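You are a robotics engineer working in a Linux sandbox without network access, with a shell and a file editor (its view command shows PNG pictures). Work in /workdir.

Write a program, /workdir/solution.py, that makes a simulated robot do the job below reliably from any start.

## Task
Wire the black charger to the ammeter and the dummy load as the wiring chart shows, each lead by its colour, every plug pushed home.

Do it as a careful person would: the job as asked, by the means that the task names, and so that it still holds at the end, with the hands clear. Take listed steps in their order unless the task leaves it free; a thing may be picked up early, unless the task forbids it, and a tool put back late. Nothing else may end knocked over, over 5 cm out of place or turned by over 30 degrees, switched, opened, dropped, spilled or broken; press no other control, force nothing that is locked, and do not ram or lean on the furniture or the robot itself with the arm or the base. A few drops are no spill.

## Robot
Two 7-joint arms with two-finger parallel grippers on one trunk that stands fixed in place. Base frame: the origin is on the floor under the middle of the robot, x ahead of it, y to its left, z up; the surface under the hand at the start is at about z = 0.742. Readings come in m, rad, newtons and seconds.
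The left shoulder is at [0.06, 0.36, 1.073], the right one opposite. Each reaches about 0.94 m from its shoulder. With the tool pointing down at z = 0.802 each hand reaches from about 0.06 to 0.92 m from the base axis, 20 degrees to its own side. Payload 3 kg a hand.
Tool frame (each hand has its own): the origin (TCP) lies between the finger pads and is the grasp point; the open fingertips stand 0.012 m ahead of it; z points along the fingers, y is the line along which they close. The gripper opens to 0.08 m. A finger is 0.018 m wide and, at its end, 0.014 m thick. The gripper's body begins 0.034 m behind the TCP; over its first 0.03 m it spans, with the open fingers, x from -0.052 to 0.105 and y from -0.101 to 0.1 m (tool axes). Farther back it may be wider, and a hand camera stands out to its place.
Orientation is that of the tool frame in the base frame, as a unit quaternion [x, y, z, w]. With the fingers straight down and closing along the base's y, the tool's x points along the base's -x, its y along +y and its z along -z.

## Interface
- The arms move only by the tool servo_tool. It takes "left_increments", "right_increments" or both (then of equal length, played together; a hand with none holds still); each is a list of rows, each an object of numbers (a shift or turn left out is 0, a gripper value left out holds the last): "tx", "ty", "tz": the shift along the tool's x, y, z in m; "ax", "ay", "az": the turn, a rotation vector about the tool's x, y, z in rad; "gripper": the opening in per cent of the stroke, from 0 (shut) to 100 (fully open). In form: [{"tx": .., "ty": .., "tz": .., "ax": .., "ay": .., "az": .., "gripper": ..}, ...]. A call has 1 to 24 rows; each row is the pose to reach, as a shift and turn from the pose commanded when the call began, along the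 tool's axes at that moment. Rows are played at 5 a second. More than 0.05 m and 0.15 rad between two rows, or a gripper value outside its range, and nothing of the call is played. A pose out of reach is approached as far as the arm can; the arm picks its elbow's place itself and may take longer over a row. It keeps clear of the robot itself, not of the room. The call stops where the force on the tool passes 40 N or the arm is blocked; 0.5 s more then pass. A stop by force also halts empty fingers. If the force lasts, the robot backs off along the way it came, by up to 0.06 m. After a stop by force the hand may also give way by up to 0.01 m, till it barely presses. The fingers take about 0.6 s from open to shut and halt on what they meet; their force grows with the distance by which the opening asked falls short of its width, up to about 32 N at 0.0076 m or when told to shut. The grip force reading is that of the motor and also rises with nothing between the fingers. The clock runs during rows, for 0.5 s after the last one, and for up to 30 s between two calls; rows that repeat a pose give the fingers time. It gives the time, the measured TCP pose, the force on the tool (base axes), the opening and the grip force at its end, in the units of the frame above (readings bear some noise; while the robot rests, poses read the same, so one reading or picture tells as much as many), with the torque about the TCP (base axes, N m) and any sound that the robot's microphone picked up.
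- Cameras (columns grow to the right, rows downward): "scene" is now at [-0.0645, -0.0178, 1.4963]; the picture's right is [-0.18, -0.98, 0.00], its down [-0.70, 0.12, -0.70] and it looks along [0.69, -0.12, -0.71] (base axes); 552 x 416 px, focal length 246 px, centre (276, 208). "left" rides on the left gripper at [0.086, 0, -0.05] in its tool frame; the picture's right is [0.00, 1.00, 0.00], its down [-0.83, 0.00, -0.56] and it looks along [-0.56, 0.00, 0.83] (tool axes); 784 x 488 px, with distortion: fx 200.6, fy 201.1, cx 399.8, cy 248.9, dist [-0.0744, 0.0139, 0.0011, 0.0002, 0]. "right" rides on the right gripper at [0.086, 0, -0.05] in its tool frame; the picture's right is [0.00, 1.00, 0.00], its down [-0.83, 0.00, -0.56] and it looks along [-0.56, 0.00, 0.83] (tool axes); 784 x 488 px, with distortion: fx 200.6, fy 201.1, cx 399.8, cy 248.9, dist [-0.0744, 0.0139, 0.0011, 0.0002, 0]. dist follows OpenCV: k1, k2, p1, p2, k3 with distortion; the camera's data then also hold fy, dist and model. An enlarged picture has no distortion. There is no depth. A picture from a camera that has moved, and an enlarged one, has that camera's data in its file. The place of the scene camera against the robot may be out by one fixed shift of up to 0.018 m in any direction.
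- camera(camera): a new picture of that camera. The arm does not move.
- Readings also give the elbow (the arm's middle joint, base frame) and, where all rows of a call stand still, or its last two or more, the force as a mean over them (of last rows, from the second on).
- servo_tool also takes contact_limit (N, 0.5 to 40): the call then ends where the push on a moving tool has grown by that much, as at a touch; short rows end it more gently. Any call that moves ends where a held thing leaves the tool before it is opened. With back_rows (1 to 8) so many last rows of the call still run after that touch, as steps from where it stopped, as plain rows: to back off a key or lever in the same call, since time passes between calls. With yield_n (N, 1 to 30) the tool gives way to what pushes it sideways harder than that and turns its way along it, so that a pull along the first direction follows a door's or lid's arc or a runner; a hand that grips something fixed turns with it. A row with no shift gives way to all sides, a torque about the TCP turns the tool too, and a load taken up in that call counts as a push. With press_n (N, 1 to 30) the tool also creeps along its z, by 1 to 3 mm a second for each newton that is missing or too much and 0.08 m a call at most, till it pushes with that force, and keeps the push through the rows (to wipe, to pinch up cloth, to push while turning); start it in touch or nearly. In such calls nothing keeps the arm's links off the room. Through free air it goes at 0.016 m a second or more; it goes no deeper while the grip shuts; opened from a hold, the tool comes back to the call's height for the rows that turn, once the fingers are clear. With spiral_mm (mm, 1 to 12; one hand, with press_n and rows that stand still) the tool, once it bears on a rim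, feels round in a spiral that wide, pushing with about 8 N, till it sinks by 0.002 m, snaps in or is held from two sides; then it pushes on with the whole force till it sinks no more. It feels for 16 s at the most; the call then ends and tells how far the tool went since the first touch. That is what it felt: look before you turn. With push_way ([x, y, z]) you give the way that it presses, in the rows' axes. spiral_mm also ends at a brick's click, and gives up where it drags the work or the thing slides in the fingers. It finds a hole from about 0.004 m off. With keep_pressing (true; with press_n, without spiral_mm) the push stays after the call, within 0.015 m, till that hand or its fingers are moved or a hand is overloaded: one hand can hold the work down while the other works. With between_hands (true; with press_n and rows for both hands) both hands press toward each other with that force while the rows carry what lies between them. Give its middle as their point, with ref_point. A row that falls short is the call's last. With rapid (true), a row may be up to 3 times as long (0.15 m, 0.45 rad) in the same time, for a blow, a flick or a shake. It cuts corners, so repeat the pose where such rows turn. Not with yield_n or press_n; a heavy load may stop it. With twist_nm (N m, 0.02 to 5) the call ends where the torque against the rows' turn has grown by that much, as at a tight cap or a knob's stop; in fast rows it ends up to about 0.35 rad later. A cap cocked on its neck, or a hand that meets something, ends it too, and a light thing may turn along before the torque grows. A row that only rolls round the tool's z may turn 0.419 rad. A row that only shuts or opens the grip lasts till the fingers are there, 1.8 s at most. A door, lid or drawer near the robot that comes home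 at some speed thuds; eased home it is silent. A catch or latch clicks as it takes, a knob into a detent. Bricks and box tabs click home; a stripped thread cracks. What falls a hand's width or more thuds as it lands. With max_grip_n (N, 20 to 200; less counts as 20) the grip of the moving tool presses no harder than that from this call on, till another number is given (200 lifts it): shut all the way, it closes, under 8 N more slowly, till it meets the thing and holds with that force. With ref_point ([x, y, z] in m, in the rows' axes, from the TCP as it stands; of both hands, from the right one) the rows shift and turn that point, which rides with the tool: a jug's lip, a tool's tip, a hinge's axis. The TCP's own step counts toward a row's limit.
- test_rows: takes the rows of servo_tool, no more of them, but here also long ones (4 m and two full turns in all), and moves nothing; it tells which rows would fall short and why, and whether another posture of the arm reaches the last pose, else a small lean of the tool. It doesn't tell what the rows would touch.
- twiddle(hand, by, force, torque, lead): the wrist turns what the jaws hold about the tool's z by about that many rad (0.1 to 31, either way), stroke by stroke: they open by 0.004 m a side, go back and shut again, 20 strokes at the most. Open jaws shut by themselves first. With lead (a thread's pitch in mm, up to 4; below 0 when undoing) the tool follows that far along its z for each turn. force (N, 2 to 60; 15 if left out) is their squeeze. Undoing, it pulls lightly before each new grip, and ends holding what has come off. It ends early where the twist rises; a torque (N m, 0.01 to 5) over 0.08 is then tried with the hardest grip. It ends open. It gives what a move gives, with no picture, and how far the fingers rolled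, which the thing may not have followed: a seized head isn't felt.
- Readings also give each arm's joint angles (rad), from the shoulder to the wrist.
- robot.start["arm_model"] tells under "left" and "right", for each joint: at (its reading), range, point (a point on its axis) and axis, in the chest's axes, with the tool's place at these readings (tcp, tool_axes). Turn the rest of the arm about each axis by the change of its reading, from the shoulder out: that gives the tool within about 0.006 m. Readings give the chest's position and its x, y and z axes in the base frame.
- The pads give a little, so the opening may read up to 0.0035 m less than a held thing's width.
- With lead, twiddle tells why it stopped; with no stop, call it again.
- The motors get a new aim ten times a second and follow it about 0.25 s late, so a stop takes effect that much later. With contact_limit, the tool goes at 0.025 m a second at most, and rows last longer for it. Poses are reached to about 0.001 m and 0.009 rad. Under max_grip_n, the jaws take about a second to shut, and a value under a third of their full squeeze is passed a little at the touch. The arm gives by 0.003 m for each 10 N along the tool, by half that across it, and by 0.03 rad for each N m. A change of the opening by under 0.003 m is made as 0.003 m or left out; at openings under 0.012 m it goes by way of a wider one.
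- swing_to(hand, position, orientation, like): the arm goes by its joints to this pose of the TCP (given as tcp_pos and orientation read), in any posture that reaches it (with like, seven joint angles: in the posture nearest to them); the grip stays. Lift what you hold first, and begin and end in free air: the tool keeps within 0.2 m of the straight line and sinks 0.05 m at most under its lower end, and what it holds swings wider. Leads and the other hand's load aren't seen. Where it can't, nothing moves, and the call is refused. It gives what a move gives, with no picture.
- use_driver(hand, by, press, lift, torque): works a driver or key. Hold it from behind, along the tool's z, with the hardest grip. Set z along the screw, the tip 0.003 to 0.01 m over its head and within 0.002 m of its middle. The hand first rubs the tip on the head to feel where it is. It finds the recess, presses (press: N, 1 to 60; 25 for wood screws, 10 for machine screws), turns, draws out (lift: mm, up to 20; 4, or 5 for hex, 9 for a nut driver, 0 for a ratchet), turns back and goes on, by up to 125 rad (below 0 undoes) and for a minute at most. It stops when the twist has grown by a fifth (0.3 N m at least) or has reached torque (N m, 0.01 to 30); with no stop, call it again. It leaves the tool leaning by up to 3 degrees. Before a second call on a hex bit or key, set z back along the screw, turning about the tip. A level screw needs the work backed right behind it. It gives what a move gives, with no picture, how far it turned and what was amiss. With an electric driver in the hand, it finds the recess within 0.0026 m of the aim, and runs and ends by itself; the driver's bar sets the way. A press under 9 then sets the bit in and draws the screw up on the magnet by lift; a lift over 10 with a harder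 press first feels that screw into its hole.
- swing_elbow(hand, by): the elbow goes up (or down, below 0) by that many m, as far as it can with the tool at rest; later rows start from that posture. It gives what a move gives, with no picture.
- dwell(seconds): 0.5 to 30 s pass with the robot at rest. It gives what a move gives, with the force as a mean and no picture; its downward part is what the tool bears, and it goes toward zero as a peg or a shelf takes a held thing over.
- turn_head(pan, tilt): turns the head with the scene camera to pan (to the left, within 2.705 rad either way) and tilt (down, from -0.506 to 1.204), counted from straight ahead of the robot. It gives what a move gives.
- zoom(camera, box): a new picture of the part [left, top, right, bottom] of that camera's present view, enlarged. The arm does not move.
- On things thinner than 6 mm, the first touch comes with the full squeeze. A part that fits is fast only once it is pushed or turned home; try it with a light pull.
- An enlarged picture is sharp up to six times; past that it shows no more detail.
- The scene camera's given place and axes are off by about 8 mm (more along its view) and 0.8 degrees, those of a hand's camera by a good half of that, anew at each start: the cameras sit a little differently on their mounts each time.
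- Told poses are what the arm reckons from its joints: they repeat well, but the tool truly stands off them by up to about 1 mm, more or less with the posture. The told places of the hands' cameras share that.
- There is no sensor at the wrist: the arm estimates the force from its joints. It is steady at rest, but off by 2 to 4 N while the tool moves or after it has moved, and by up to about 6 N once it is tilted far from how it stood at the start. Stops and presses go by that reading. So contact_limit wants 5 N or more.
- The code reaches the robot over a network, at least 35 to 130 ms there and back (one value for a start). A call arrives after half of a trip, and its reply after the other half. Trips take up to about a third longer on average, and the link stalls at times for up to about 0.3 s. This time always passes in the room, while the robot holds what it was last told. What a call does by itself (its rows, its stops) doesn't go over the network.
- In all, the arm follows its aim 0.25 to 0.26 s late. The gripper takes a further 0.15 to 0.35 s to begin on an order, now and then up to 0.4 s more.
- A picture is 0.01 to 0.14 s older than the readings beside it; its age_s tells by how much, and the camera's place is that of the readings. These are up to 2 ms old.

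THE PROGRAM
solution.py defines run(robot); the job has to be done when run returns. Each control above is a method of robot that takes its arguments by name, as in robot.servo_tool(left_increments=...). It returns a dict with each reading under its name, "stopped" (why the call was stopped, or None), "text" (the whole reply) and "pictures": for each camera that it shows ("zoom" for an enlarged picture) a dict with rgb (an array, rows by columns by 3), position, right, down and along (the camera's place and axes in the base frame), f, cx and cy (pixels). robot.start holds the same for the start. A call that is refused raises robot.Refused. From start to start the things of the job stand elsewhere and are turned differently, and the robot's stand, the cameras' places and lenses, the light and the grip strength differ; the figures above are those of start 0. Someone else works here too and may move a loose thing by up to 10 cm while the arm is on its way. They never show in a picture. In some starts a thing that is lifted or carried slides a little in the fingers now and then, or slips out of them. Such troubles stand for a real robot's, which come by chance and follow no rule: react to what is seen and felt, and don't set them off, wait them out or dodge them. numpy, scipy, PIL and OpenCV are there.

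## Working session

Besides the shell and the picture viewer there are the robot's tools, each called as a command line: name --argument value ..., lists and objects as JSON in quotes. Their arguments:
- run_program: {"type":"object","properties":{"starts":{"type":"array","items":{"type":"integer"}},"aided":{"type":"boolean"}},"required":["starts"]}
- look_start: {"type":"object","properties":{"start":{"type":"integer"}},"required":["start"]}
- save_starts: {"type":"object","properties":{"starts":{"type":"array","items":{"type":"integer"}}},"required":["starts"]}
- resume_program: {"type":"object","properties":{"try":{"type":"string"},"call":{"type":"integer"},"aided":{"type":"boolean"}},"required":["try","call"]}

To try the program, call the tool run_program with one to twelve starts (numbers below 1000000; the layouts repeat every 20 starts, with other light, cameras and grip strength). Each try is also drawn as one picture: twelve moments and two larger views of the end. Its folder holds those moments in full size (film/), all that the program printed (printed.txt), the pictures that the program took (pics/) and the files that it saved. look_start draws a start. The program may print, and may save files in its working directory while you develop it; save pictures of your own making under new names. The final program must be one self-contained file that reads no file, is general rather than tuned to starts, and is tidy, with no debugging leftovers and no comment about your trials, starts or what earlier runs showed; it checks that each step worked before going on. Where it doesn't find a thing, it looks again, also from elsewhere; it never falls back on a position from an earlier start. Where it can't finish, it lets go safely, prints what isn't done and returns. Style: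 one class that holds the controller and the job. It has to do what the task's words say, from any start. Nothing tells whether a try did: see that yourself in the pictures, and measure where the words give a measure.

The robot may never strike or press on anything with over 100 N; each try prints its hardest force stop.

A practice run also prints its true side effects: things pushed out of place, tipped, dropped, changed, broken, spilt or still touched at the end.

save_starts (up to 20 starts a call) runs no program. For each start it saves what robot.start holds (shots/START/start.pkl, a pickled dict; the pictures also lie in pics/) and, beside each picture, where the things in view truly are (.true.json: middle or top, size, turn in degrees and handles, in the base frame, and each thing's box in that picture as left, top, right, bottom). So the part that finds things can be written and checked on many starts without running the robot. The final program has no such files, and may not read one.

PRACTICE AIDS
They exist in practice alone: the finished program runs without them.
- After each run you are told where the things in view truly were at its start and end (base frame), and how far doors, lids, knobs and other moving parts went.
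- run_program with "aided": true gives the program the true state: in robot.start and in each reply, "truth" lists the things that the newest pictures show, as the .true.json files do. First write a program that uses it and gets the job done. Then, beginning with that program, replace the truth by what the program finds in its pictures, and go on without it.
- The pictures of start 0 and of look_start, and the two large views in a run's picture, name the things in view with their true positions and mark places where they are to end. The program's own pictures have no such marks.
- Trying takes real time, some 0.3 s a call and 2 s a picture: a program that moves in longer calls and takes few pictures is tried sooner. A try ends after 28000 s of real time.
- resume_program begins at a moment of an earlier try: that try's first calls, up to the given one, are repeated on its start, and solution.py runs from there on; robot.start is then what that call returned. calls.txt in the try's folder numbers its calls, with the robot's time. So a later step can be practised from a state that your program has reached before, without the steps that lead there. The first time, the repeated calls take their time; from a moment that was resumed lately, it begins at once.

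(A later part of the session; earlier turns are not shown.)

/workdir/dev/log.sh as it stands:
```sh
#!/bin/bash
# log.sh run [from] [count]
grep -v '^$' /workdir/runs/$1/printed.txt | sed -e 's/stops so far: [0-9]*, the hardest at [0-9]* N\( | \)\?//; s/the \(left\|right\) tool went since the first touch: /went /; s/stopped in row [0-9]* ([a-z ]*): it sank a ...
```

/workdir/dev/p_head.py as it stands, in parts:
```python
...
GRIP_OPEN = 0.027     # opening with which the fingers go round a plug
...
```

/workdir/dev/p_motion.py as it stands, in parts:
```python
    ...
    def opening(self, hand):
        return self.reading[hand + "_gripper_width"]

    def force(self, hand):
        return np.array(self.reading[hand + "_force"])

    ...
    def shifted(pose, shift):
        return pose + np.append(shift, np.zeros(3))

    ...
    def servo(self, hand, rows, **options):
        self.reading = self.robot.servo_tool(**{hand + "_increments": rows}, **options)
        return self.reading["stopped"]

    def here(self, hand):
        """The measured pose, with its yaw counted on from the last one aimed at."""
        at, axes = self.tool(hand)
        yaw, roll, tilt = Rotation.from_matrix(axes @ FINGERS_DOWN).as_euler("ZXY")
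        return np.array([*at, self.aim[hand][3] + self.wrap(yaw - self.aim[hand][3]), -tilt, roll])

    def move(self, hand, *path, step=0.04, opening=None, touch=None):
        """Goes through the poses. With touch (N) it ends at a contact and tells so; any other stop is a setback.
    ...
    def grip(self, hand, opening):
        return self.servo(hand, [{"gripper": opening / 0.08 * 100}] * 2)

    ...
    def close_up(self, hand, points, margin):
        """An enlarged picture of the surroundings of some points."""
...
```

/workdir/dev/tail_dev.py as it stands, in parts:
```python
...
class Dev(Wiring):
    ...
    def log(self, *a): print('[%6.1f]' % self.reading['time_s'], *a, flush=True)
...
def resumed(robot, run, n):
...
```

```bash
cd /workdir; cat dev/tail_dev.py; cat dev/s.sh; cat dev/lv.py; ls dev; grep -n "525\.\|52[0-9]\.[0-9]" runs/031_start9/printed.txt | head -40
```

```text
import pickle, time, traceback
np.set_printoptions(precision=4, suppress=True, linewidth=220)
class Dev(Wiring):
    nv = 0; truth = []; extra = {}
    def log(self, *a): print('[%6.1f]' % self.reading['time_s'], *a, flush=True)
    def keep(self, tag, view, **extra):
        Dev.nv += 1
        d = dict(view.__dict__); d['rgb'] = cv2.imencode('.png', view.rgb.astype(np.uint8)[..., ::-1])[1].tobytes()
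        pickle.dump(dict(view=d, mount=dict(self.mount), white=dict(self.white), mat_light=dict(self.mat_light), places=dict(self.places), seated=set(self.seated), truth=self.truth,
                         nominal=(self.nominal_at, self.nominal_axes), reading={k: v for k, v in self.reading.items() if k.startswith(('left', 'right'))}, **extra, **self.extra), open('v%03d_%s.pkl' % (Dev.nv, tag), 'wb'))
    def picture(self, hand):
        v = super().picture(hand); self.keep(self.tag, v); return v
    def close_up(self, hand, points, margin):
        v = super().close_up(hand, points, margin); self.keep(self.tag + 'Z', v, points=points); return v
    def __init__(self, robot):
        outer = self
        class R:
            Refused = robot.Refused; start = robot.start
            def __getattr__(s, n):
                def f(**k):
                    r = getattr(robot, n)(**k)
                    if n in ('camera', 'zoom'): outer.truth = r.get('truth', [])
                    if n == 'test_rows' and 'fall short' in r['text']: outer.log('   test:', r['text'][:150])
                    if n == 'swing_to': outer.log('   swing', r[k['hand'] + '_joint angles'])
                    if n == 'servo_tool':
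                        ex = [x for x in r['text'].split('\n') if not x.startswith(('left', 'right', 'chest', 'head', 'time', 'stops so far'))]
                        if ex: outer.log('   *', ' | '.join(x.split('; the commanded')[0][:110] for x in ex), '@' + next(f.name for f in traceback.extract_stack()[::-1] if f.name not in ('f', 'servo', 'move', 'nudge', 'lean')))
                    return r
                return f
        self.tag = 'x'
        super().__init__(R())
    def true_plugs(self, colour): return [t for t in self.truth if t['name'] == colour + ' banana plug']
    def err(self, p):
        T = self.true_plugs(p.colour); c = p.at - 0.0115 * self.heading(p.yaw)
        return min(((c - t['centre']) for t in T), key=np.linalg.norm)[:2] * 1000 if T else np.zeros(2)
    def move(self, hand, *path, **k):
        try: return super().move(hand, *path, **k)
        except Setback as e:
            if 'short' in str(e): self.log('   SHORT at', np.r_[self.here(hand)[:3], np.degrees(self.here(hand)[3:])].round(3), 'goal', np.r_[path[-1][:3], np.degrees(path[-1][3:])].round(3), self.reading[hand + '_joint angles'], [f.name for f in traceback.extract_stack()[-4:-1]])
            raise
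    def find_devices(self):
        self.tag = 'dev'; super().find_devices(); self.log('devices', self.places)
    def calibrate(self):
        self.tag = 'cal'; super().calibrate(); self.log('calibrated', self.places, self.mount)
        S = self.S; r = np.array([(self.project(s.view, self.socket(s.device, s.colour)) - s.pixel) * s.metres * 1000 for s in S])
        self.log('  n', len(S), 'rms mm', np.sqrt((r ** 2).mean(0)), 'max', np.abs(r).max())
    def adjust(self, S): self.S = S; super().adjust(S)
    def look_round(self, attempt=0):
        self.tag = 'ov'; super().look_round(attempt)
        self.log('look', attempt, ' '.join('%s(%.3f,%.3f,%d|%.2f e%.0f)' % (p.colour[0], *p.at[:2], np.degrees(p.yaw), p.doubt, np.linalg.norm(self.err(p))) for p in self.loose),
                 [(t['centre'], t['yaw']) for t in self.truth if t['name'] == 'tested charger'])
    def next_move(self):
        t = time.time(); m = super().next_move()
        if m: self.log('MOVE', m.act.__name__, m.plug.colour, m.hand, getattr(m, 'device', ''), 'c%.2f' % m.cost, [np.r_[p[:2].round(3), np.degrees(p[3:]).round()].tolist() for p in m.path], 'v%d' % Dev.nv, 'stuck', ''.join(p.colour[0] for p in self.stuck), '%.0fs' % (time.time() - t))
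        else: self.log('no move', 'v%d' % Dev.nv)
        return m
    def inspect(self, hand, plug, yaw, tol):
        self.tag = 'pick'; self.extra = dict(plug=dict(plug.__dict__)); super().inspect(hand, plug, yaw, tol)
    def grip(self, hand, opening):
        r = super().grip(hand, opening)
        if opening == 0 and not 0.0115 < self.opening(hand) < 0.013: self.log('  WIDTH', self.opening(hand), self.reading[hand + '_grasp_force'], self.here(hand)[:3])
        return r
    def pick(self, move):
        self.colour = move.plug.colour; h = super().pick(move)
        self.log('  picked', 'err', self.err(move.plug).round(1), 'hold', h * [1000, 1000, 57.3], 'w', self.opening(move.hand), 'grip', self.reading[move.hand + '_grasp_force'])
        return h
    def landing(self, plug, pose):
        o = super().landing(plug, pose); self.log('  landing %.3f clutter %.2f' % (o, self.finger_clutter(pose, plug.colour))); return o
    def true_hold(self, hand, colour):
        pose = self.here(hand); T = self.true_plugs(colour)
        if not T: return None
        t = min(T, key=lambda t: np.linalg.norm(t['centre'] - pose[:3])); pitch = rad(t['tilt'] - 90)
        F = Rotation.from_euler('ZX', [pose[3], pose[5]]).as_matrix(); c = F.T @ (t['centre'] - pose[:3]); pitch /= np.cos(pose[5])
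        sh = c + 0.0115 * np.array([np.cos(pitch), 0, np.sin(pitch)])
        return np.array([sh[0] * np.cos(pitch) + sh[2] * np.sin(pitch), -sh[0] * np.sin(pitch) + sh[2] * np.cos(pitch), pose[4] - pitch]), c[1]
    def measure_hold(self, hand, colour, hold):
        self.tag = 'hold'; self.extra = dict(hold=hold, colour=self.colour); K = np.array([1000, 1000, 57.3])
        r = super().measure_hold(hand, colour, hold); th = self.true_hold(hand, self.colour); h = hold if r is None else r
        self.log('  hold', (hold * K).round(1), '>', 'unclear' if r is None else (h * K).round(1), 'err', th and ((h - th[0]) * K).round(1), 'w', self.opening(hand))
        return r
    def lean(self, hand, push, rest):
        super().lean(hand, push, rest)
        if not hasattr(self, 'seat'): return
        F = Rotation.from_euler('Z', self.seat[3]).as_matrix()
        self.leans.append('%.0f/%.0f@%.1f' % (*(F.T @ (rest - self.force(hand)))[:2], (F.T @ (self.here(hand) - self.seat)[:3])[0] * 1000))
    def push_home(self, hand, seat, rest):
        self.seat, self.leans = seat, []; home = super().push_home(hand, seat, rest); F = Rotation.from_euler('Z', seat[3]).as_matrix()
        self.log('  INSERT', home, (F.T @ (self.here(hand) - seat)[:3] * 1000).round(1), ' '.join(self.leans))
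        return home
    def run_rest(self):
        self.find_devices = self.calibrate = lambda: None; self.run()
    def draw(self, move):
        super().draw(move)
    def lift_clear(self, hand, opening):
        super().lift_clear(hand, opening)
        if self.here(hand)[2] < TABLE + 0.19: self.log('  LOW after lift', self.here(hand)[:3], self.force(hand))
    def run(self):
        super().run(); self.log('END seated', len(self.seated))

def run(robot):
    try: Dev(robot).run()
    except KeyboardInterrupt: pass
    except Exception: print('\n'.join(l for l in traceback.format_exc().split('\n') if '^' not in l and '~~' not in l))
    print('\n' * 3000 + 'end')

def resumed(robot, run, n):
    import glob, re
    d = pickle.load(open(glob.glob('/workdir/runs/%s/v%03d_*.pkl' % (run, n))[0], 'rb'))
    first = pickle.load(open('/workdir/shots/%d/start.pkl' % (int(re.search(r'start(\d+)', run).group(1)) % 20), 'rb'))
    now = robot.start
    class P:
        Refused = robot.Refused; start = dict(first, pictures={h: robot.camera(camera=h)['pictures'][h] for h in HANDS})
        def __getattr__(s, n): return getattr(robot, n)
    j = Dev(P()); j.reading = dict(first, **now)
    j.mount, j.white, j.mat_light, j.places, j.seated = d['mount'], d['white'], d['mat_light'], d['places'], d['seated']
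    j.nominal_at, j.nominal_axes = d['nominal']
    for h in HANDS: j.aim[h] = np.zeros(6); j.aim[h] = j.here(h)
    return j

def guarded(f):
    def run(robot):
        try: f(robot)
        except Exception: print('\n'.join(l for l in traceback.format_exc().split('\n') if '^' not in l and '~~' not in l))
        print('\n' * 3000 + 'end')
    return run
#!/bin/bash
# short log
X="${X:-landing\|went.*sank\|swing\|picked\|] look\|] devices\|calibrated\|rms\|heard: snap *$}" W=${W:-150} /workdir/dev/log.sh "$@" | sed 's/^\[ *\([0-9]*\)[.0-9]*\]/\1/; s/, /,/g'
import sys,pickle,time,glob,re
exec(open('/workdir/solution.py').read().split('import pickle, time, traceback')[0])
np.set_printoptions(precision=4, suppress=True, linewidth=220)
class Fake:
    Refused=Exception
    def __init__(s,n): s.start=pickle.load(open(f'/workdir/shots/{n%20}/start.pkl','rb'))
_F={}
def lv(f):
    d=pickle.load(open(f,'rb')); n=int(re.search(r'start(\d+)',f).group(1))%20
    if n not in _F: _F[n]=Fake(n)
    j=Wiring(_F[n]); v=Rec(**d['view']); v.rgb=cv2.imdecode(np.frombuffer(v.rgb,np.uint8),1)[...,::-1].astype(np.float32)
    j.mount=d['mount']; j.white=d['white']; j.places=d['places']; j.seated=d['seated']; j.nominal_at,j.nominal_axes=d['nominal']
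    j.mat_light=d.get('mat_light',j.mat_light); j.reading=dict(j.reading,**d['reading'])
    return j,v,d
def bgr(v): return np.ascontiguousarray(v.rgb[...,::-1].astype(np.uint8))
def draw(j,v,im,at,axes,col=(255,0,255),s=1):
    for so in j.plug_solids():
        h=cv2.convexHull(((j.project(v,at+so@axes.T)+0.5)*s*16-8).astype(np.int32)); cv2.polylines(im,[h],True,col,1,cv2.LINE_AA,4)
def sheet(ims,out,cols=3,W=520,names=None):
    ims=[cv2.resize(i,None,fx=W/i.shape[1],fy=W/i.shape[1],interpolation=cv2.INTER_AREA if W<i.shape[1] else cv2.INTER_CUBIC) for i in ims]
    H=max(i.shape[0] for i in ims); S=np.zeros(((len(ims)+cols-1)//cols*H,cols*W,3),np.uint8)
    for k,i in enumerate(ims):
        if names: cv2.putText(i,names[k],(3,14),0,0.5,(255,0,255),1)
        S[k//cols*H:k//cols*H+i.shape[0],k%cols*W:k%cols*W+min(W,i.shape[1])]=i[:,:W]
    cv2.imwrite(out,S)
def V(run,pat='*'):
    return sorted(glob.glob(f'/workdir/runs/{run}/v{pat}.pkl'))
if __name__=='__main__':
    # lv.py run cols W n n n
    run=sys.argv[1]; fs=[V(run,'%03d_*'%int(n))[0] for n in sys.argv[4:]]
    sheet([bgr(lv(f)[1]) for f in fs],'/workdir/pics/s.png',int(sys.argv[2]),int(sys.argv[3]),[f.split('/')[-1][:-4] for f in fs])
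def crop(run,n,p,m=0.1,j0=None):
    f=V(run,'%03d_*'%n)[0]; j,v,d=lv(f)
    c=j.project(v,p); r=np.abs(j.project(v,np.array(p)+[0,m,0])-c).max()
    im=cv2.getRectSubPix(bgr(v),(int(2*r),int(1.4*r)),(float(c[0]),float(c[1])))[::-1,::-1]
    return np.ascontiguousarray(np.clip((im/255.)**0.6*255,0,255).astype(np.uint8))
bak
base.py
build.sh
cam.py
ed.py
lay.py
log.sh
lv.py
mos.py
moved.py
ov.py
p_head.py
p_job.py
p_motion.py
p_vision.py
plot.py
s.sh
sheet.py
t1.py
t2.py
t3.py
t4.py
t5.py
t_b.py
t_blk.py
t_dev.py
t_edge.py
t_find.py
t_hold.py
t_hold2.py
t_hold3.py
t_hold4.py
t_lane.py
t_out.py
t_pick.py
t_plan.py
t_shift.py
t_under.py
t_under2.py
t_vis.py
t_x.py
tail_dev.py
tail_exp.py
tail_final.py
61:[ 525.9]    * stopped in row 1 (left hand): the force on the tool passed its limit at 88 N (the readings are from after the  @grip
62:[ 527.2]   WIDTH 0.002 35.3 [0.523  0.0976 0.7704]
```

```bash
cd /workdir; export X='zzzz'; W=190 dev/s.sh 031_start9 | head -150 | cut -c1-190 | tail -90
```

```text
352 look 0 r(0.453,-0.014,75|0.06 e2) r(0.496,-0.026,75|0.06 e2) y(0.596,0.188,-105|0.06 e3) y(0.556,0.182,-86|0.09 e3) g(0.525,0.077,-80|0.07 e3) g(0.568,0.081,-80|0.07 e2)
352 MOVE rake yellow left c1.46 [[0.569,0.227,-0,12,0],[0.465,0.228,-0,12,0]] v54 stuck 4s
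382 look 0 r(0.496,-0.027,75|0.06 e1) r(0.453,-0.014,75|0.06 e2) y(0.596,0.188,-105|0.05 e2) y(0.472,0.175,-83|0.12 e3) g(0.528,0.080,-64|0.08 e3) g(0.566,0.114,-34|0.09 e2)
382 MOVE wire yellow left ammeter c3.11 [[0.469,0.196,-83,27,0],[0.682,0.102,-0,27,0]] v58 stuck 4s
391 landing -0.040 clutter 0.33
403 picked err [2. 0.8] hold [ 22.222 -12.4 26.9183] w 0.0125 grip 34.8
415 hold [ 22.2 -12.4 26.9] > [ 23.7 -10.3 26.9] err [ 0.6 -0.5 -0. ] w 0.0125
420 * went [0.0068,-0.0002,0.0002] | sank @feel_in
425 * heard: snap @push_home
427 INSERT True [ 1.3 -1.4 -0.5] 9/-2@-2.8 8/0@1.3 3/2@1.3
433 SHORT at [ 0.65 0.103 0.88 -0.557 26.821 0.133] goal [ 0.652 0.102 0.942 -0.558 26.238 0.13 ] [0.595,0.759,-0.11,1.426,2.854,-0.571,-2.41] ['let_go','lift_clear','lift_clear
433 LOW after lift [0.6504 0.1026 0.8799] [ 0. 0. -0.2]
442 swing [0.609,-0.29,0.01,2.443,0.007,0.988,0.614]
448 look 0 r(0.453,-0.014,75|0.06 e2) r(0.496,-0.026,75|0.06 e1) y(0.597,0.188,-107|0.05 e2) g(0.528,0.081,-64|0.07 e3) g(0.566,0.114,-34|0.09 e2)
448 MOVE wire yellow left load c2.26 [[0.603,0.207,-107,22,0],[0.683,-0.005,0,22,0]] v64 stuck 3s
457 landing 0.000 clutter 0.15
467 picked err [ 1.4 -0.2] hold [ 21.437 -12.6 21.8358] w 0.0121 grip 35.1
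480 hold [ 21.4 -12.6 21.8] > [ 22. -13.7 22.1] err [ 0.5 -0.7 0.1] w 0.0121
483 * went [0.0108,-0.0007,-0.0002] | sank @feel_in
488 * heard: snap @push_home
490 INSERT True [ 1.2 -2. -0.1] 11/-2@-3.3 6/0@1.2 2/1@1.2
510 look 0 r(0.453,-0.014,75|0.06 e2) r(0.496,-0.026,75|0.06 e1) g(0.528,0.081,-63|0.11 e3) g(0.566,0.114,-34|0.15 e2)
510 MOVE wire green left load c4.17 [[0.519,0.1,-64,27,0],[0.682,-0.049,0,27,0]] v70 stuck 4s
517 landing 0.035 clutter 0.54
525 * stopped in row 1 (left hand): the force on the tool passed its limit at 88 N 
527 WIDTH 0.002 35.3 [0.523 0.0976 0.7704]
Trying again: the fingers didn't close on the green plug
543 look 0 r(0.453,-0.014,75|0.06 e2) r(0.496,-0.026,75|0.06 e2) g(0.532,0.071,-65|0.11 e3) g(0.567,0.111,-36|0.23 e2)
549 MOVE wire green right load c3.65 [[0.549,0.124,-36,27,0],[0.682,-0.049,0,27,0]] v75 stuck 5s
554 landing -0.035 clutter 0.57
Trying again: other leads lie over the green plug
558 look 0 r(0.451,-0.015,75|0.06 e1) r(0.495,-0.027,75|0.06 e2) g(0.530,0.071,-64|0.10 e2) g(0.566,0.111,-35|0.22 e2) [([0.824,0.329,0.786],-81.0)]
566 MOVE draw green left c1.36 [[0.485,0.185,-56,8,0],[0.408,0.278,-56,8,0]] v80 stuck 8s
576 WIDTH 0.0039 34.8 [0.485 0.1848 0.7556]
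597 look 0 r(0.453,-0.014,75|0.06 e2) r(0.496,-0.026,75|0.06 e2) g(0.472,0.174,-56|0.09 e3) g(0.481,0.193,-50|0.09 e2)
603 MOVE wire red right ammeter c3.13 [[0.447,-0.035,75,27,0],[0.683,0.15,-0,27,0]] v84 stuck 8s
608 landing 0.000 clutter 0.00
621 picked err [-0.5 1.1] hold [ 22.0835 -13.3 26.9553] w 0.0121 grip 35.3
634 SHORT at [ 0.594 0.113 0.851 11.444 27.201 -0.052] goal [ 0.623 0.151 0.856 -0.455 27. 0. ] [2.857,-1.723,-1.571,1.772,-2.176,1.468,1.302] ['work','wire','carry']
Trying again: the right arm fell short of its aim
640 * TOUCH row 24 @recover
658 swing [0.935,0.016,-0.087,2.105,0.003,1.019,0.845]
663 look 0 r(0.502,-0.027,36|0.05 e3) r(0.504,0.059,12|0.08 e2) g(0.471,0.175,-56|0.07 e3) g(0.480,0.193,-50|0.10 e2) [([0.824,0.329,0.786],-81.0)]
671 MOVE wire red left ammeter c1.54 [[0.483,0.055,13,27,0],[0.683,0.15,-0,27,0]] v89 stuck 7s
676 landing 0.000 clutter 0.00
685 picked err [-0.1 1.9] hold [ 21.8611 -12.7 27.0092] w 0.0121 grip 34.6
697 hold [ 21.9 -12.7 27. ] > [ 22.3 -13.6 27.3] err [ 0.4 -0.9 -0. ] w 0.0121
701 * went [0.0071,0,0.0003] | sank @feel_in
706 * heard: snap @push_home
709 INSERT True [ 0.5 -0.9 -0.4] 11/-1@-3.4 8/0@0.5 2/0@0.5
725 look 0 r(0.508,-0.035,3|0.06 e2) g(0.472,0.174,-56|0.09 e3) g(0.481,0.193,-50|0.10 e2)
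725 MOVE wire red left charger c2.24 [[0.487,-0.036,3,27,0],[0.683,0.264,9,27,-12]] v95 stuck 2s
732 landing 0.000 clutter 0.00
742 picked err [0.2 1.5] hold [ 21.5427 -12.8 26.8508] w 0.0121 grip 34.8
759 hold [ 21.5 -12.8 26.9] > [ 22.4 -13.3 28.1] err [ 0.3 -0.8 -0.1] w 0.0121
764 * went [0.0063,0.0011,0.0003] | sank @feel_in
769 * heard: snap @push_home
771 INSERT True [-0. -0.8 -0.8] 11/-2@-3.9 8/1@-0.1 0/1@-0.0
788 look 0 g(0.472,0.174,-56|0.10 e3) g(0.481,0.193,-50|0.12 e2)
788 MOVE rake green left c1.00 [[0.429,0.214,-0,12,0],[0.472,0.256,-0,12,0]] v102 stuck 3s
816 look 0 g(0.525,0.233,-34|0.09 e2) g(0.513,0.214,-42|0.22 e3)
816 MOVE rake green left c1.02 [[0.467,0.242,9,12,0],[0.493,0.278,9,12,0]] v106 stuck 4s
849 look 0 g(0.547,0.262,-29|0.31 e0) g(0.542,0.254,-17|0.33 e5)
849 MOVE rake green left c1.25 [[0.478,0.275,9,12,0],[0.466,0.353,9,12,0]] v110 stuck 3s
860 * TOUCH row 6 @reach_down
863 * TOUCH row 2 @rake
880 look 0 g(0.527,0.306,-25|0.34 e5)
880 MOVE wire green left charger c3.12 [[0.509,0.315,-26,22,0],[0.671,0.349,9,22,0]] v114 stuck 1s
Trying again: no green plug lies where one seemed to be
889 look 0 g(0.527,0.307,-25|0.55 e5)
889 MOVE wire green left charger c3.12 [[0.509,0.315,-25,22,0],[0.671,0.349,9,22,0]] v119 stuck 1s
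Trying again: no green plug lies where one seemed to be
899 look 0
899 no move v124
903 look 1 [([0.824,0.329,0.786],-81.0)]
903 no move v128
908 look 2
908 no move v132
913 look 3
913 no move v136
918 look 4 [([0.824,0.329,0.786],-81.0)]
918 no move v140
922 look 5
922 no move v144
926 look 6 [([0.824,0.329,0.786],-81.0)]
926 no move v148
Not done: the green lead isn't plugged into the charger.
Not done: the green lead isn't plugged into the load.
931 END seated 6
end
```

```bash
cd /workdir; cat dev/t_pick.py; cat dev/t_b.py; cat dev/mos.py; sed -n 58,66p runs/031_start9/printed.txt; python3 dev/lv.py 031_start9 1 1100 71
```

```text
# t_pick.py run:n ... : top views of pick pictures with fingers' landing drawn
from lv import *
ims=[];names=[]
for a in sys.argv[2:]:
    r,n=a.split(':'); f=[f for f in V(r,'*pickZ') if int(re.search(r'/v(\d+)',f).group(1))>=int(n)][0]
    j,v,d=lv(f); p=Rec(**d['plug']); m=j.middle(p)
    A,L=np.meshgrid(np.arange(0.06,-0.075,-0.0004),np.arange(0.06,-0.06,-0.0004),indexing='ij')
    g=m+A[...,None]*j.heading(p.yaw)+L[...,None]*j.heading(p.yaw+np.pi/2)
    im=np.clip((j.sample(v,g)[0][...,::-1]/255)**0.8*255,0,255).astype(np.uint8).copy()
    for s in (-1,1):
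        cv2.rectangle(im,(int((0.06-s*0.0135)/0.0004),int((0.06+0.007-0.009)/0.0004)),(int((0.06-s*0.0275)/0.0004),int((0.06+0.007+0.009)/0.0004)),(255,0,255),1)
    ims.append(im); names.append(r[4:]+':'+re.search(r'/v(\d+)',f).group(1))
sheet(ims,'/workdir/pics/s.png',int(sys.argv[1]),300,names)
from mos import *
# t_b.py cols W run:k ...
ims=[];names=[]
for a in sys.argv[3:]:
    r,k=a.split(':'); j,d=bench(r,int(k)); ims.append(im_of(j)[60:520,0:870]); names.append(a)
sheet(ims,'/workdir/pics/s.png',int(sys.argv[1]),int(sys.argv[2]),names)
from lv import *
def bench(run,k=0):
    fs=V(run,'*_ov.pkl'.replace('.pkl','')); f=fs[k]; n=int(re.search(r'/v(\d+)',f).group(1))
    j,v,d=lv(f); hs=[lv(V(run,'%03d_*'%m)[0])[1] for m in (n-2,n-1)]; x,y=j.panel_line()
    j.bench=j.top_view([v,*hs],(x-0.1,y),(0.26,0.5)); return j,d
def im_of(j): return np.clip(j.bench.rgb[::-1,::-1,::-1]*1.2,0,255).astype(np.uint8).copy()
def px(j,p): c=(np.asarray(p)-j.bench.corner)*1000; h,w=j.bench.seen.shape; return int(w-1-c[1]),int(h-1-c[0])
if __name__=='__main__':
    sheet([im_of(bench(r)[0])[70:500] for r in sys.argv[3:]],'/workdir/pics/s.png',int(sys.argv[1]),int(sys.argv[2]),sys.argv[3:])
[ 510.2] look 0 r(0.453,-0.014,75|0.06 e2) r(0.496,-0.026,75|0.06 e1) g(0.528,0.081,-63|0.11 e3) g(0.566,0.114,-34|0.15 e2) []
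[ 510.2] MOVE wire green left load c4.17 [[0.519, 0.1, -64.0, 27.0, 0.0], [0.682, -0.049, 0.0, 27.0, 0.0]] v70 stuck  4s
[ 517.1]   landing 0.035 clutter 0.54
[ 525.9]    * stopped in row 1 (left hand): the force on the tool passed its limit at 88 N (the readings are from after the  @grip
[ 527.2]   WIDTH 0.002 35.3 [0.523  0.0976 0.7704]
Trying again: the fingers didn't close on the green plug
[ 543.2] look 0 r(0.453,-0.014,75|0.06 e2) r(0.496,-0.026,75|0.06 e2) g(0.532,0.071,-65|0.11 e3) g(0.567,0.111,-36|0.23 e2) []
[ 549.0] MOVE wire green right load c3.65 [[0.549, 0.124, -36.0, 27.0, 0.0], [0.682, -0.049, 0.0, 27.0, 0.0]] v75 stuck  5s
[ 554.5]   landing -0.035 clutter 0.57
```

View /workdir/pics/s.png

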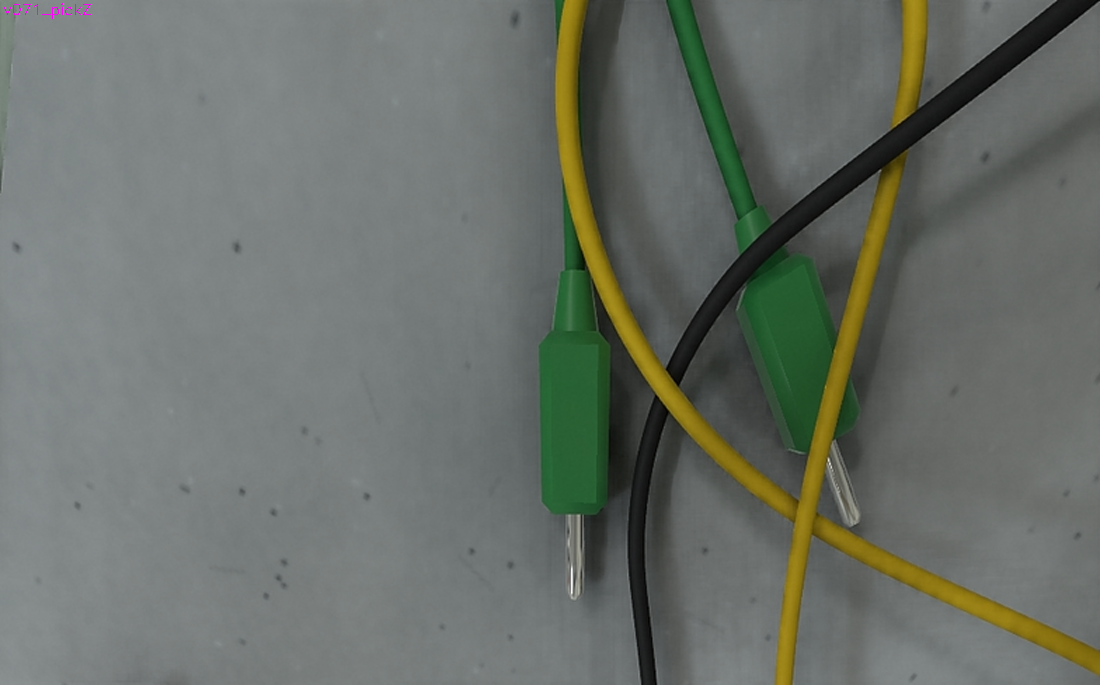

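```bash
cd /workdir; ls runs/031_start9 | head -20; awk '$0 ~ /51[0-9]\.|52[0-9]\.|53[0-9]\./' runs/031_start9/calls.txt | cut -c1-400 | head -40; grep -l "passed its limit" runs/*/printed.txt | while read f; do echo $f; grep "passed its limit" $f | cut -c1-200; done
```

```text
calls.txt
film
film.png
pics
printed.txt
solution.py
v001_dev.pkl
v002_devZ.pkl
v003_cal.pkl
v004_cal.pkl
v005_cal.pkl
v006_cal.pkl
v007_cal.pkl
v008_cal.pkl
v009_cal.pkl
v010_cal.pkl
v011_cal.pkl
v012_cal.pkl
v013_ovZ.pkl
v014_ovZ.pkl
225 510.2 s servo_tool
226 510.4 s zoom
227 510.6 s zoom
228 510.7 s zoom
229 510.8 s camera
230 513.5 s test_rows
231 517.1 s servo_tool
232 517.2 s zoom
233 520.7 s servo_tool
234 521.9 s servo_tool
235 523.7 s servo_tool
236 525.9 s servo_tool
237 527.2 s servo_tool
238 528.6 s servo_tool
239 532.1 s servo_tool
240 537.3 s servo_tool
runs/010_start1/printed.txt
[ 304.1]    * stops so far: 1, the hardest at 45 N | stopped in row 2 (right hand): the force on the tool passed its limit at 45 N (the readings are from after the
Trying again: the right arm stopped in row 2 (right hand): the force on the tool passed its limit at 45 N (the readings are from after the stop); the commanded pose is now the measured one
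[ 324.5]    * stops so far: 2, the hardest at 45 N | stopped in row 2 (right hand): the force on the tool passed its limit at 42 N (the readings are from after the
Trying again: the right arm stopped in row 2 (right hand): the force on the tool passed its limit at 42 N (the readings are from after the stop); the commanded pose is now the measured one
[ 340.2]    * stops so far: 3, the hardest at 45 N | stopped in row 2 (right hand): the force on the tool passed its limit at 44 N (the readings are from after the
Trying again: the right arm stopped in row 2 (right hand): the force on the tool passed its limit at 44 N (the readings are from after the stop); the commanded pose is now the measured one
[ 356.6]    * stops so far: 4, the hardest at 47 N | stopped in row 2 (right hand): the force on the tool passed its limit at 47 N (the readings are from after the
Trying again: the right arm stopped in row 2 (right hand): the force on the tool passed its limit at 47 N (the readings are from after the stop); the commanded pose is now the measured one
[ 369.4]    * stops so far: 5, the hardest at 47 N | stopped in row 2 (right hand): the force on the tool passed its limit at 43 N (the readings are from after the
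Trying again: the right arm stopped in row 2 (right hand): the force on the tool passed its limit at 43 N (the readings are from after the stop); the commanded pose is now the measured one
[ 386.2]    * stops so far: 6, the hardest at 47 N | stopped in row 2 (right hand): the force on the tool passed its limit at 44 N (the readings are from after the
Trying again: the right arm stopped in row 2 (right hand): the force on the tool passed its limit at 44 N (the readings are from after the stop); the commanded pose is now the measured one
runs/015_start6/printed.txt
[ 230.9]    * stops so far: 1, the hardest at 53 N | stopped in row 1 (right hand): the force on the tool passed its limit at 53 N (the readings are from after the
[ 514.6]    * stops so far: 2, the hardest at 53 N | stopped in row 2 (right hand): the force on the tool passed its limit at 42 N (the readings are from after the
Trying again: the right arm stopped in row 2 (right hand): the force on the tool passed its limit at 42 N (the readings are from after the stop); the commanded pose is now the measured one
runs/016_start13/printed.txt
[1434.9]    * stops so far: 1, the hardest at 40 N | stopped in row 3 (right hand): the force on the tool passed its limit at 40 N (the readings are from after the
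[1613.2]    * stops so far: 2, the hardest at 40 N | stopped in row 4 (right hand): the force on the tool passed its limit at 40 N (the readings are from after the
[1745.2]    * stops so far: 3, the hardest at 40 N | stopped in row 3 (right hand): the force on the tool passed its limit at 40 N (the readings are from after the
[1768.6]    * stops so far: 4, the hardest at 40 N | stopped in row 4 (left hand): the force on the tool passed its limit at 40 N (the readings are from after the 
runs/016_start17/printed.txt
[ 873.8]    * stops so far: 1, the hardest at 40 N | stopped in row 1 (right hand): the force on the tool passed its limit at 40 N (the readings are from after the
runs/016_start2/printed.txt
[ 177.2]    * stops so far: 1, the hardest at 40 N | stopped in row 9 (left hand): the force on the tool passed its limit at 40 N (the readings are from after the 
runs/016_start5/printed.txt
[ 497.7]    * stops so far: 1, the hardest at 40 N | stopped in row 5 (right hand): the force on the tool passed its limit at 40 N (the readings are from after the
runs/018_start14/printed.txt
[ 266.0]    * stops so far: 1, the hardest at 50 N | stopped in row 6 (left hand): the force on the tool passed its limit at 50 N (the readings are from after the 
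[ 268.7]    * stops so far: 2, the hardest at 50 N | stopped in row 3 (left hand): the force on the tool passed its limit at 46 N (the readings are from after the 
[ 270.5]    * stops so far: 3, the hardest at 50 N | stopped in row 3 (left hand): the force on the tool passed its limit at 45 N (the readings are from after the 
[ 272.1]    * stops so far: 4, the hardest at 63 N | stopped in row 3 (left hand): the force on the tool passed its limit at 63 N (the readings are from after the 
[ 274.1]    * heard: pop, thud | stops so far: 5, the hardest at 63 N | stopped in row 3 (left hand): the force on the tool passed its limit at 55 N (the readings are from after the 
[ 322.6]    * stops so far: 6, the hardest at 63 N | stopped in row 2 (left hand): the force on the tool passed its limit at 40 N (the readings are from after the 
runs/018_start15/printed.txt
[ 477.1]    * stops so far: 1, the hardest at 40 N | stopped in row 2 (right hand): the force on the tool passed its limit at 40 N (the readings are from after the
runs/027_start14/printed.txt
[ 518.7]    * stopped in row 7 (right hand): the force on the tool passed its limit at 58 N (the readings are from after the @park
Trying again: the right arm stopped in row 7 (right hand): the force on the tool passed its limit at 58 N (the readings are from after the stop); the commanded pose is now the measured one
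[ 561.0]    * stopped in row 6 (left hand): the force on the tool passed its limit at 49 N (the readings are from after the  @travel
Trying again: the left arm stopped in row 6 (left hand): the force on the tool passed its limit at 49 N (the readings are from after the stop); the commanded pose is now the measured one
[ 582.2]    * stopped in row 6 (left hand): the force on the tool passed its limit at 42 N (the readings are from after the  @travel
Trying again: the left arm stopped in row 6 (left hand): the force on the tool passed its limit at 42 N (the readings are from after the stop); the commanded pose is now the measured one
runs/031_start9/printed.txt
[ 525.9]    * stopped in row 1 (left hand): the force on the tool passed its limit at 88 N (the readings are from after the  @grip
```

```bash
cd /workdir; cat dev/build.sh; cat dev/ed.py; cat > dev/tail_exp.py <<'E'

@guarded
def run(robot):
    j = resumed(robot, '031_start9', 71); hand = 'left'; j.tag = 'x'
    j.log(j.here(hand), j.force(hand), j.opening(hand))
    j.close_up(hand, j.here(hand)[:3], 0.035)
    r = robot.servo_tool(left_increments=[{"gripper": 0}] * 2); j.reading = r
    print(r['text'][:1500])
    j.close_up(hand, j.here(hand)[:3], 0.035)
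E
dev/build.sh exp
```

```text
#!/bin/bash
cd /workdir/dev; k=${1:-dev}
{ cat p_head.py; echo 'class Wiring:'; cat p_motion.py p_vision.py p_job.py; if [ $k = exp ]; then cat tail_dev.py; fi; cat tail_$k.py; } > /workdir/solution.py; echo built $k
def sub(path, old, new, count=1):
    s=open(path).read(); assert old in s, (path, old[:60]); open(path,'w').write(s.replace(old,new,count))
def swap(path, first, nxt, new):
    s=open(path).read(); a=s.index(first); b=s.index(nxt,a+1) if nxt else len(s); open(path,'w').write(s[:a]+new+s[b:])
H,M,Vv,J,T=['/workdir/dev/'+f for f in ('p_head.py','p_motion.py','p_vision.py','p_job.py','tail_dev.py')]
built exp
```

resume_program --try "031_start9" --call 236 --aided true

```text
start 9: the program ran to its end; ended at 528 s after 5 calls; force stops 0; side effects: wr green lead a is still touched; wr black lead is still touched; wr yellow lead is still touched; picture: runs/032_start9/film.png
truly, at the start (base frame, m): red test lead middle [0.435, -0.178, 0.743]; red banana plug middle [0.448, -0.028, 0.748], turned -113.0 degrees; red banana plug middle [0.493, -0.039, 0.748], turned -106.0 degrees; black test lead middle [0.577, -0.104, 0.744]; black banana plug middle [0.633, 0.036, 0.748], turned -120.0 degrees; black banana plug middle [0.673, 0.013, 0.748], turned -121.0 degrees; yellow test lead middle [0.604, 0.339, 0.744]; yellow banana plug middle [0.613, 0.189, 0.748], turned -77.0 degrees; yellow banana plug middle [0.658, 0.199, 0.748], turned -78.0 degrees; green test lead middle [0.53, 0.235, 0.744]; green banana plug middle [0.519, 0.085, 0.748], turned -85.0 degrees; green banana plug middle [0.564, 0.089, 0.748], turned -86.0 degrees; nut spinner middle [0.6, 0.512, 0.757], turned 0.0 degrees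; tested charger middle [0.824, 0.329, 0.786], turned -81.0 degrees; brown return box left side middle [0.576, -0.299, 0.741], turned to 0.0 degrees (shut 90.0, open 0.0); brown return box left back ear middle [0.643, -0.3, 0.741], turned to 0.0 degrees (shut 90.0, open 0.0)
truly, at the end (base frame, m): red test lead middle [0.43, -0.176, 0.743]; red banana plug middle [0.449, -0.027, 0.748], turned -145.0 degrees; red banana plug middle [0.493, -0.039, 0.748], turned -103.0 degrees; black test lead middle [0.588, 0.102, 0.769]; black banana plug middle [0.687, 0.305, 0.784], turned -104.0 degrees; black banana plug middle [0.693, -0.093, 0.784], turned 149.0 degrees; yellow test lead middle [0.575, 0.101, 0.764]; yellow banana plug middle [0.693, 0.101, 0.784], turned 137.0 degrees; yellow banana plug middle [0.693, -0.006, 0.784], turned 92.0 degrees; green test lead middle [0.468, 0.224, 0.744]; green banana plug middle [0.524, 0.085, 0.748], turned -141.0 degrees; green banana plug middle [0.561, 0.116, 0.748], turned -12.0 degrees; brown return box inner wall middle [0.462, -0.416, 0.741], turned to 0.0 degrees (shut 90.0, open 0.0); brown return box right front ear middle [0.51, -0.514, 0.742], turned to 0.0 degrees (shut 90.0, open 0.0); brown return box wall top middle [0.484, -0.415, 0.741], turned to 0.0 degrees (shut 90.0, open 0.0); brown return box front wall middle [0.506, -0.414, 0.741], turned to -0.0 degrees (shut 90.0, open 0.0)
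truly, parts that move: brown return box left side turns from 90 (shut) to 0 (open) degrees: 0 at the start, 0 to 0 on the way, 0 at the end; brown return box left back ear turns from 90 (shut) to 0 (open) degrees: 0 at the start, 0 to 0 on the way, 0 at the end; brown return box left front ear turns from 90 (shut) to 0 (open) degrees: -0 at the start, -0 to -0 on the way, 0 at the end; brown return box left lid wing turns from 90 (shut) to 0 (open) degrees: 0 at the start, 0 to 0 on the way, 0 at the end; brown return box right front ear turns from 90 (shut) to 0 (open) degrees: -0 at the start, -0 to -0 on the way, 0 at the end; brown return box inner wall turns from 90 (shut) to 0 (open) degrees: 0 at the start, 0 to 0 on the way, 0 at the end; brown return box wall top turns from 90 (shut) to 0 (open) degrees: -0 at the start, -0 to -0 on the way, 0 at the end; brown return box front wall turns from 90 (shut) to 0 (open) degrees: -0 at the start, -0 to -0 on the way, -0 at the end
























































































































































































































































































































































































































































































































































































































































































































































































































































































































































































































































































































































































































































































































































































































































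







































































































































































































































































































































































































































































































































































































































































































































































































































































































































































































































































































































end
```

```bash
cd /workdir; grep -v '^$' runs/032_start9/printed.txt | cut -c1-300 | head -30; python3 dev/lv.py 032_start9 2 700 1 2
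```

```text
[ 525.9] [ 0.5188  0.0973  0.7612 -1.1129  0.465   0.0016] [ 0.9 -1.8  1.3] 0.0269
time_s: 527.9
left_tcp_pos: [0.5191, 0.097, 0.7639]
left_orientation: [0.515, 0.826, -0.121, 0.197]
left_force: [-0.2, -1.2, 7.1]
left_mean force: [-0.02, -1.51, 4.67]
left_moment: [0.07, 0.04, 0.11]
left_gripper_width: 0.0121
left_grasp_force: 34.8
left_joint angles: [0.503, 0.553, 0.094, 2.213, 1.726, 0.183, -2.232]
left_elbow: [0.2628, 0.2399, 1.2989]
right_tcp_pos: [0.3611, -0.5207, 1.0486]
right_orientation: [-0.003, 1.0, -0.001, -0.001]
right_force: [-0.5, 1.8, -0.4]
right_mean force: [-0.63, 2.34, 0.17]
right_moment: [-0.1, 0.01, 0.01]
right_gripper_width: 0.08
right_grasp_force: 0.1
right_joint angles: [0.572, -1.068, -0.922, 2.662, -0.791, 1.388, 0.183]
right_elbow: [-0.1168, -0.5521, 1.2691]
left joints allow a turn about the tool's z of: [1.396, -5.76]
chest position: [-0.0001, 0.0, 1.0731]
chest axes: [[1.0, 0.0, 0.0001], [0.0, 1.0, 0.0], [-0.0001, 0.0, 1.0]]
head pan, tilt: [0.075, 0.82]
end
```

View /workdir/pics/s.png

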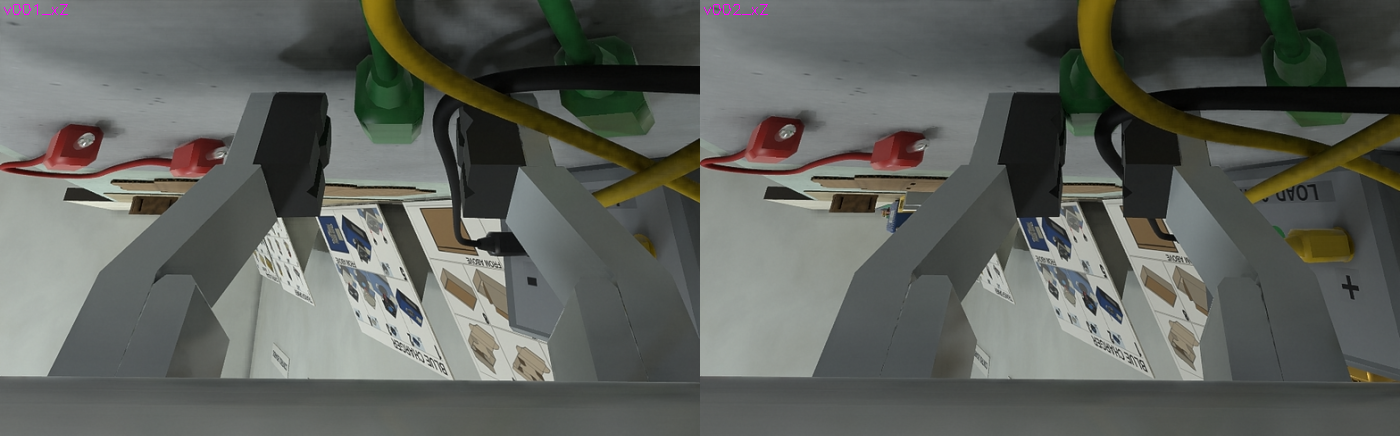

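```bash
cd /workdir; cat > dev/tail_exp.py <<'E'

@guarded
def run(robot):
    j = resumed(robot, '031_start9', 71); hand = 'left'; j.tag = 'x'
    p0 = j.here(hand); rng = np.random.default_rng(1)
    def close(kind):
        if kind == 'plain': j.servo(hand, [{"gripper": 0}] * 2)
        elif kind == 'step': j.servo(hand, [{"gripper": w / 0.08 * 100} for w in (0.0235, 0.02, 0.02, 0.0165, 0.0165, 0.013, 0.013, 0.009, 0, 0)])
        elif kind == 'max': j.servo(hand, [{"gripper": 0}] * 2, max_grip_n=40)
    for k in range(18):
        kind = ('plain', 'step')[k % 2]
        t = j.reading['time_s']; close(kind)
        j.log(kind, 'dt %.1f' % (j.reading['time_s'] - t), ((j.here(hand) - p0)[:3] * 1000).round(1), j.force(hand), j.opening(hand), j.reading[hand + '_grasp_force'])
        j.grip(hand, GRIP_OPEN)
        j.move(hand, j.shifted(p0, [*rng.uniform(-0.002, 0.002, 2), rng.uniform(-0.0005, 0.001)]), step=0.003, touch=10)
    j.close_up(hand, j.here(hand)[:3], 0.035)
E
dev/build.sh exp
```

```text
built exp
```

resume_program --try "031_start9" --call 236

```text
start 9: the program ran to its end; ended at 617 s after 57 calls; force stops 4, the hardest at 73 N; side effects: wr yellow lead is still touched; wr green lead is still touched; picture: runs/033_start9/film.png
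truly, at the start (base frame, m): red test lead middle [0.435, -0.178, 0.743]; red banana plug middle [0.448, -0.028, 0.748], turned -113.0 degrees; red banana plug middle [0.493, -0.039, 0.748], turned -106.0 degrees; black test lead middle [0.577, -0.104, 0.744]; black banana plug middle [0.633, 0.036, 0.748], turned -120.0 degrees; black banana plug middle [0.673, 0.013, 0.748], turned -121.0 degrees; yellow test lead middle [0.604, 0.339, 0.744]; yellow banana plug middle [0.613, 0.189, 0.748], turned -77.0 degrees; yellow banana plug middle [0.658, 0.199, 0.748], turned -78.0 degrees; green test lead middle [0.53, 0.235, 0.744]; green banana plug middle [0.519, 0.085, 0.748], turned -85.0 degrees; green banana plug middle [0.564, 0.089, 0.748], turned -86.0 degrees; nut spinner middle [0.6, 0.512, 0.757], turned 0.0 degrees; tested charger middle [0.824, 0.329, 0.786], turned -81.0 degrees; brown return box left side middle [0.576, -0.299, 0.741], turned to 0.0 degrees (shut 90.0, open 0.0); brown return box left back ear middle [0.643, -0.3, 0.741], turned to 0.0 degrees (shut 90.0, open 0.0)
truly, at the end (base frame, m): red test lead middle [0.43, -0.176, 0.743]; red banana plug middle [0.449, -0.027, 0.748], turned -145.0 degrees; red banana plug middle [0.493, -0.039, 0.748], turned -103.0 degrees; black test lead middle [0.591, 0.101, 0.761]; black banana plug middle [0.687, 0.306, 0.784], turned 114.0 degrees; black banana plug middle [0.693, -0.094, 0.784], turned 165.0 degrees; yellow test lead middle [0.59, 0.1, 0.757]; yellow banana plug middle [0.693, 0.101, 0.784], turned 18.0 degrees; yellow banana plug middle [0.693, -0.006, 0.784], turned 86.0 degrees; green test lead middle [0.463, 0.205, 0.744]; green banana plug middle [0.516, 0.052, 0.75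], turned -64.0 degrees; green banana plug middle [0.569, 0.113, 0.748], turned -23.0 degrees; brown return box inner wall middle [0.462, -0.416, 0.741], turned to 0.0 degrees (shut 90.0, open 0.0); brown return box right front ear middle [0.51, -0.514, 0.742], turned to 0.0 degrees (shut 90.0, open 0.0); brown return box wall top middle [0.484, -0.415, 0.741], turned to 0.0 degrees (shut 90.0, open 0.0); brown return box front wall middle [0.506, -0.414, 0.741], turned to -0.0 degrees (shut 90.0, open 0.0)
truly, parts that move: brown return box left side turns from 90 (shut) to 0 (open) degrees: 0 at the start, 0 to 0 on the way, 0 at the end; brown return box left back ear turns from 90 (shut) to 0 (open) degrees: 0 at the start, 0 to 0 on the way, 0 at the end; brown return box inner wall turns from 90 (shut) to 0 (open) degrees: 0 at the start, 0 to 0 on the way, 0 at the end; brown return box right front ear turns from 90 (shut) to 0 (open) degrees: 0 at the start, 0 to 0 on the way, 0 at the end; brown return box wall top turns from 90 (shut) to 0 (open) degrees: 0 at the start, 0 to 0 on the way, 0 at the end; brown return box front wall turns from 90 (shut) to 0 (open) degrees: -0 at the start, -0 to -0 on the way, -0 at the end; brown return box right side turns from 90 (shut) to 0 (open) degrees: 0 at the start, 0 to 0 on the way, 0 at the end






























































































































































































































































































































































































































































































































































































































































































































































































































































































































































































































































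

































































































































































































































































































































































































































































































































































































































































































































































































































































































































































































































































































































































































































































































































































































































































































































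end
```

```bash
cd /workdir; grep -v '^$' runs/033_start9/printed.txt | cut -c1-200 | head -40
```

```text
[ 528.0] plain dt 2.1 [0.2 0.  2.9] [ 0.  -0.4  8.5] 0.0121 34.8
[ 531.4]    * stopped in row 9 (left hand): the force on the tool passed its limit at 73 N (the readings are from after the  @close
[ 539.6] step dt 8.2 [-1.   3.3  3.2] [ 1.1 -0.1  5.3] 0.0133 1.3
[ 540.8]    * stopped in row 3 (left hand): the force on the tool changed by as much as was asked @run
[ 543.5] plain dt 1.4 [0.8 4.5 2.8] [2.6 1.1 0.9] 0.002 35.2
[ 545.7]    * stopped in row 3 (left hand): the force on the tool passed its limit at 40 N (the readings are from after the  @run
[ 549.6] step dt 2.8 [-0.9  2.6  2.8] [ 0.9 -0.4  0.5] 0.0 27.2
[ 552.2]    * stopped in row 2 (left hand): the force on the tool passed its limit at 40 N (the readings are from after the  @close
[ 553.5] plain dt 1.3 [-2.4  1.1  0.2] [ 1.  -0.6  0.2] 0.0 0.1
[ 555.8]    * stopped in row 9 (left hand): the force on the tool passed its limit at 40 N (the readings are from after the  @close
[ 558.8] step dt 3.0 [-1.2  1.4  0.1] [-0.3 -0.9  0.3] 0.0 0.0
[ 562.6] plain dt 1.4 [ 0.  -1.  -0.5] [ 0.3 -0.7  1.3] 0.0 26.7
[ 568.0] step dt 3.0 [-1.2 -1.1  1.1] [ 0.8 -0.4  0.2] 0.0 27.1
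[ 571.8] plain dt 1.4 [-0.5  0.1  0.3] [ 0.1 -1.4  1.3] 0.0 27.7
[ 577.2] step dt 3.0 [2.4 0.4 0.8] [-0.1 -1.7 -0.1] 0.0 26.8
[ 581.2] plain dt 1.4 [-1.  -1.2  0.6] [-0.6 -1.7  0.3] 0.0 27.0
[ 586.5] step dt 2.9 [-0.6 -1.   0.3] [-0.3 -1.2 -0.1] 0.0 27.0
[ 590.5] plain dt 1.6 [1.4 0.4 0.6] [-0.1 -0.9  0.3] 0.0 27.2
[ 595.8] step dt 2.7 [-1.1 -0.7  0.8] [-0.5 -1.5  0.1] 0.0 27.4
[ 599.6] plain dt 1.4 [-2.5  0.7  0.4] [-0.4 -1.4  0.9] 0.0 27.3
[ 605.0] step dt 2.8 [ 0.  -0.5  0.9] [-0.1 -0.9  1.4] 0.0 26.8
[ 608.8] plain dt 1.4 [ 0.1 -0.2  0. ] [-0.5 -0.6  0.6] 0.0 26.8
[ 614.0] step dt 2.8 [-1.5  1.3  0.3] [-0.8 -0.7  0.3] 0.0 24.2
end
```

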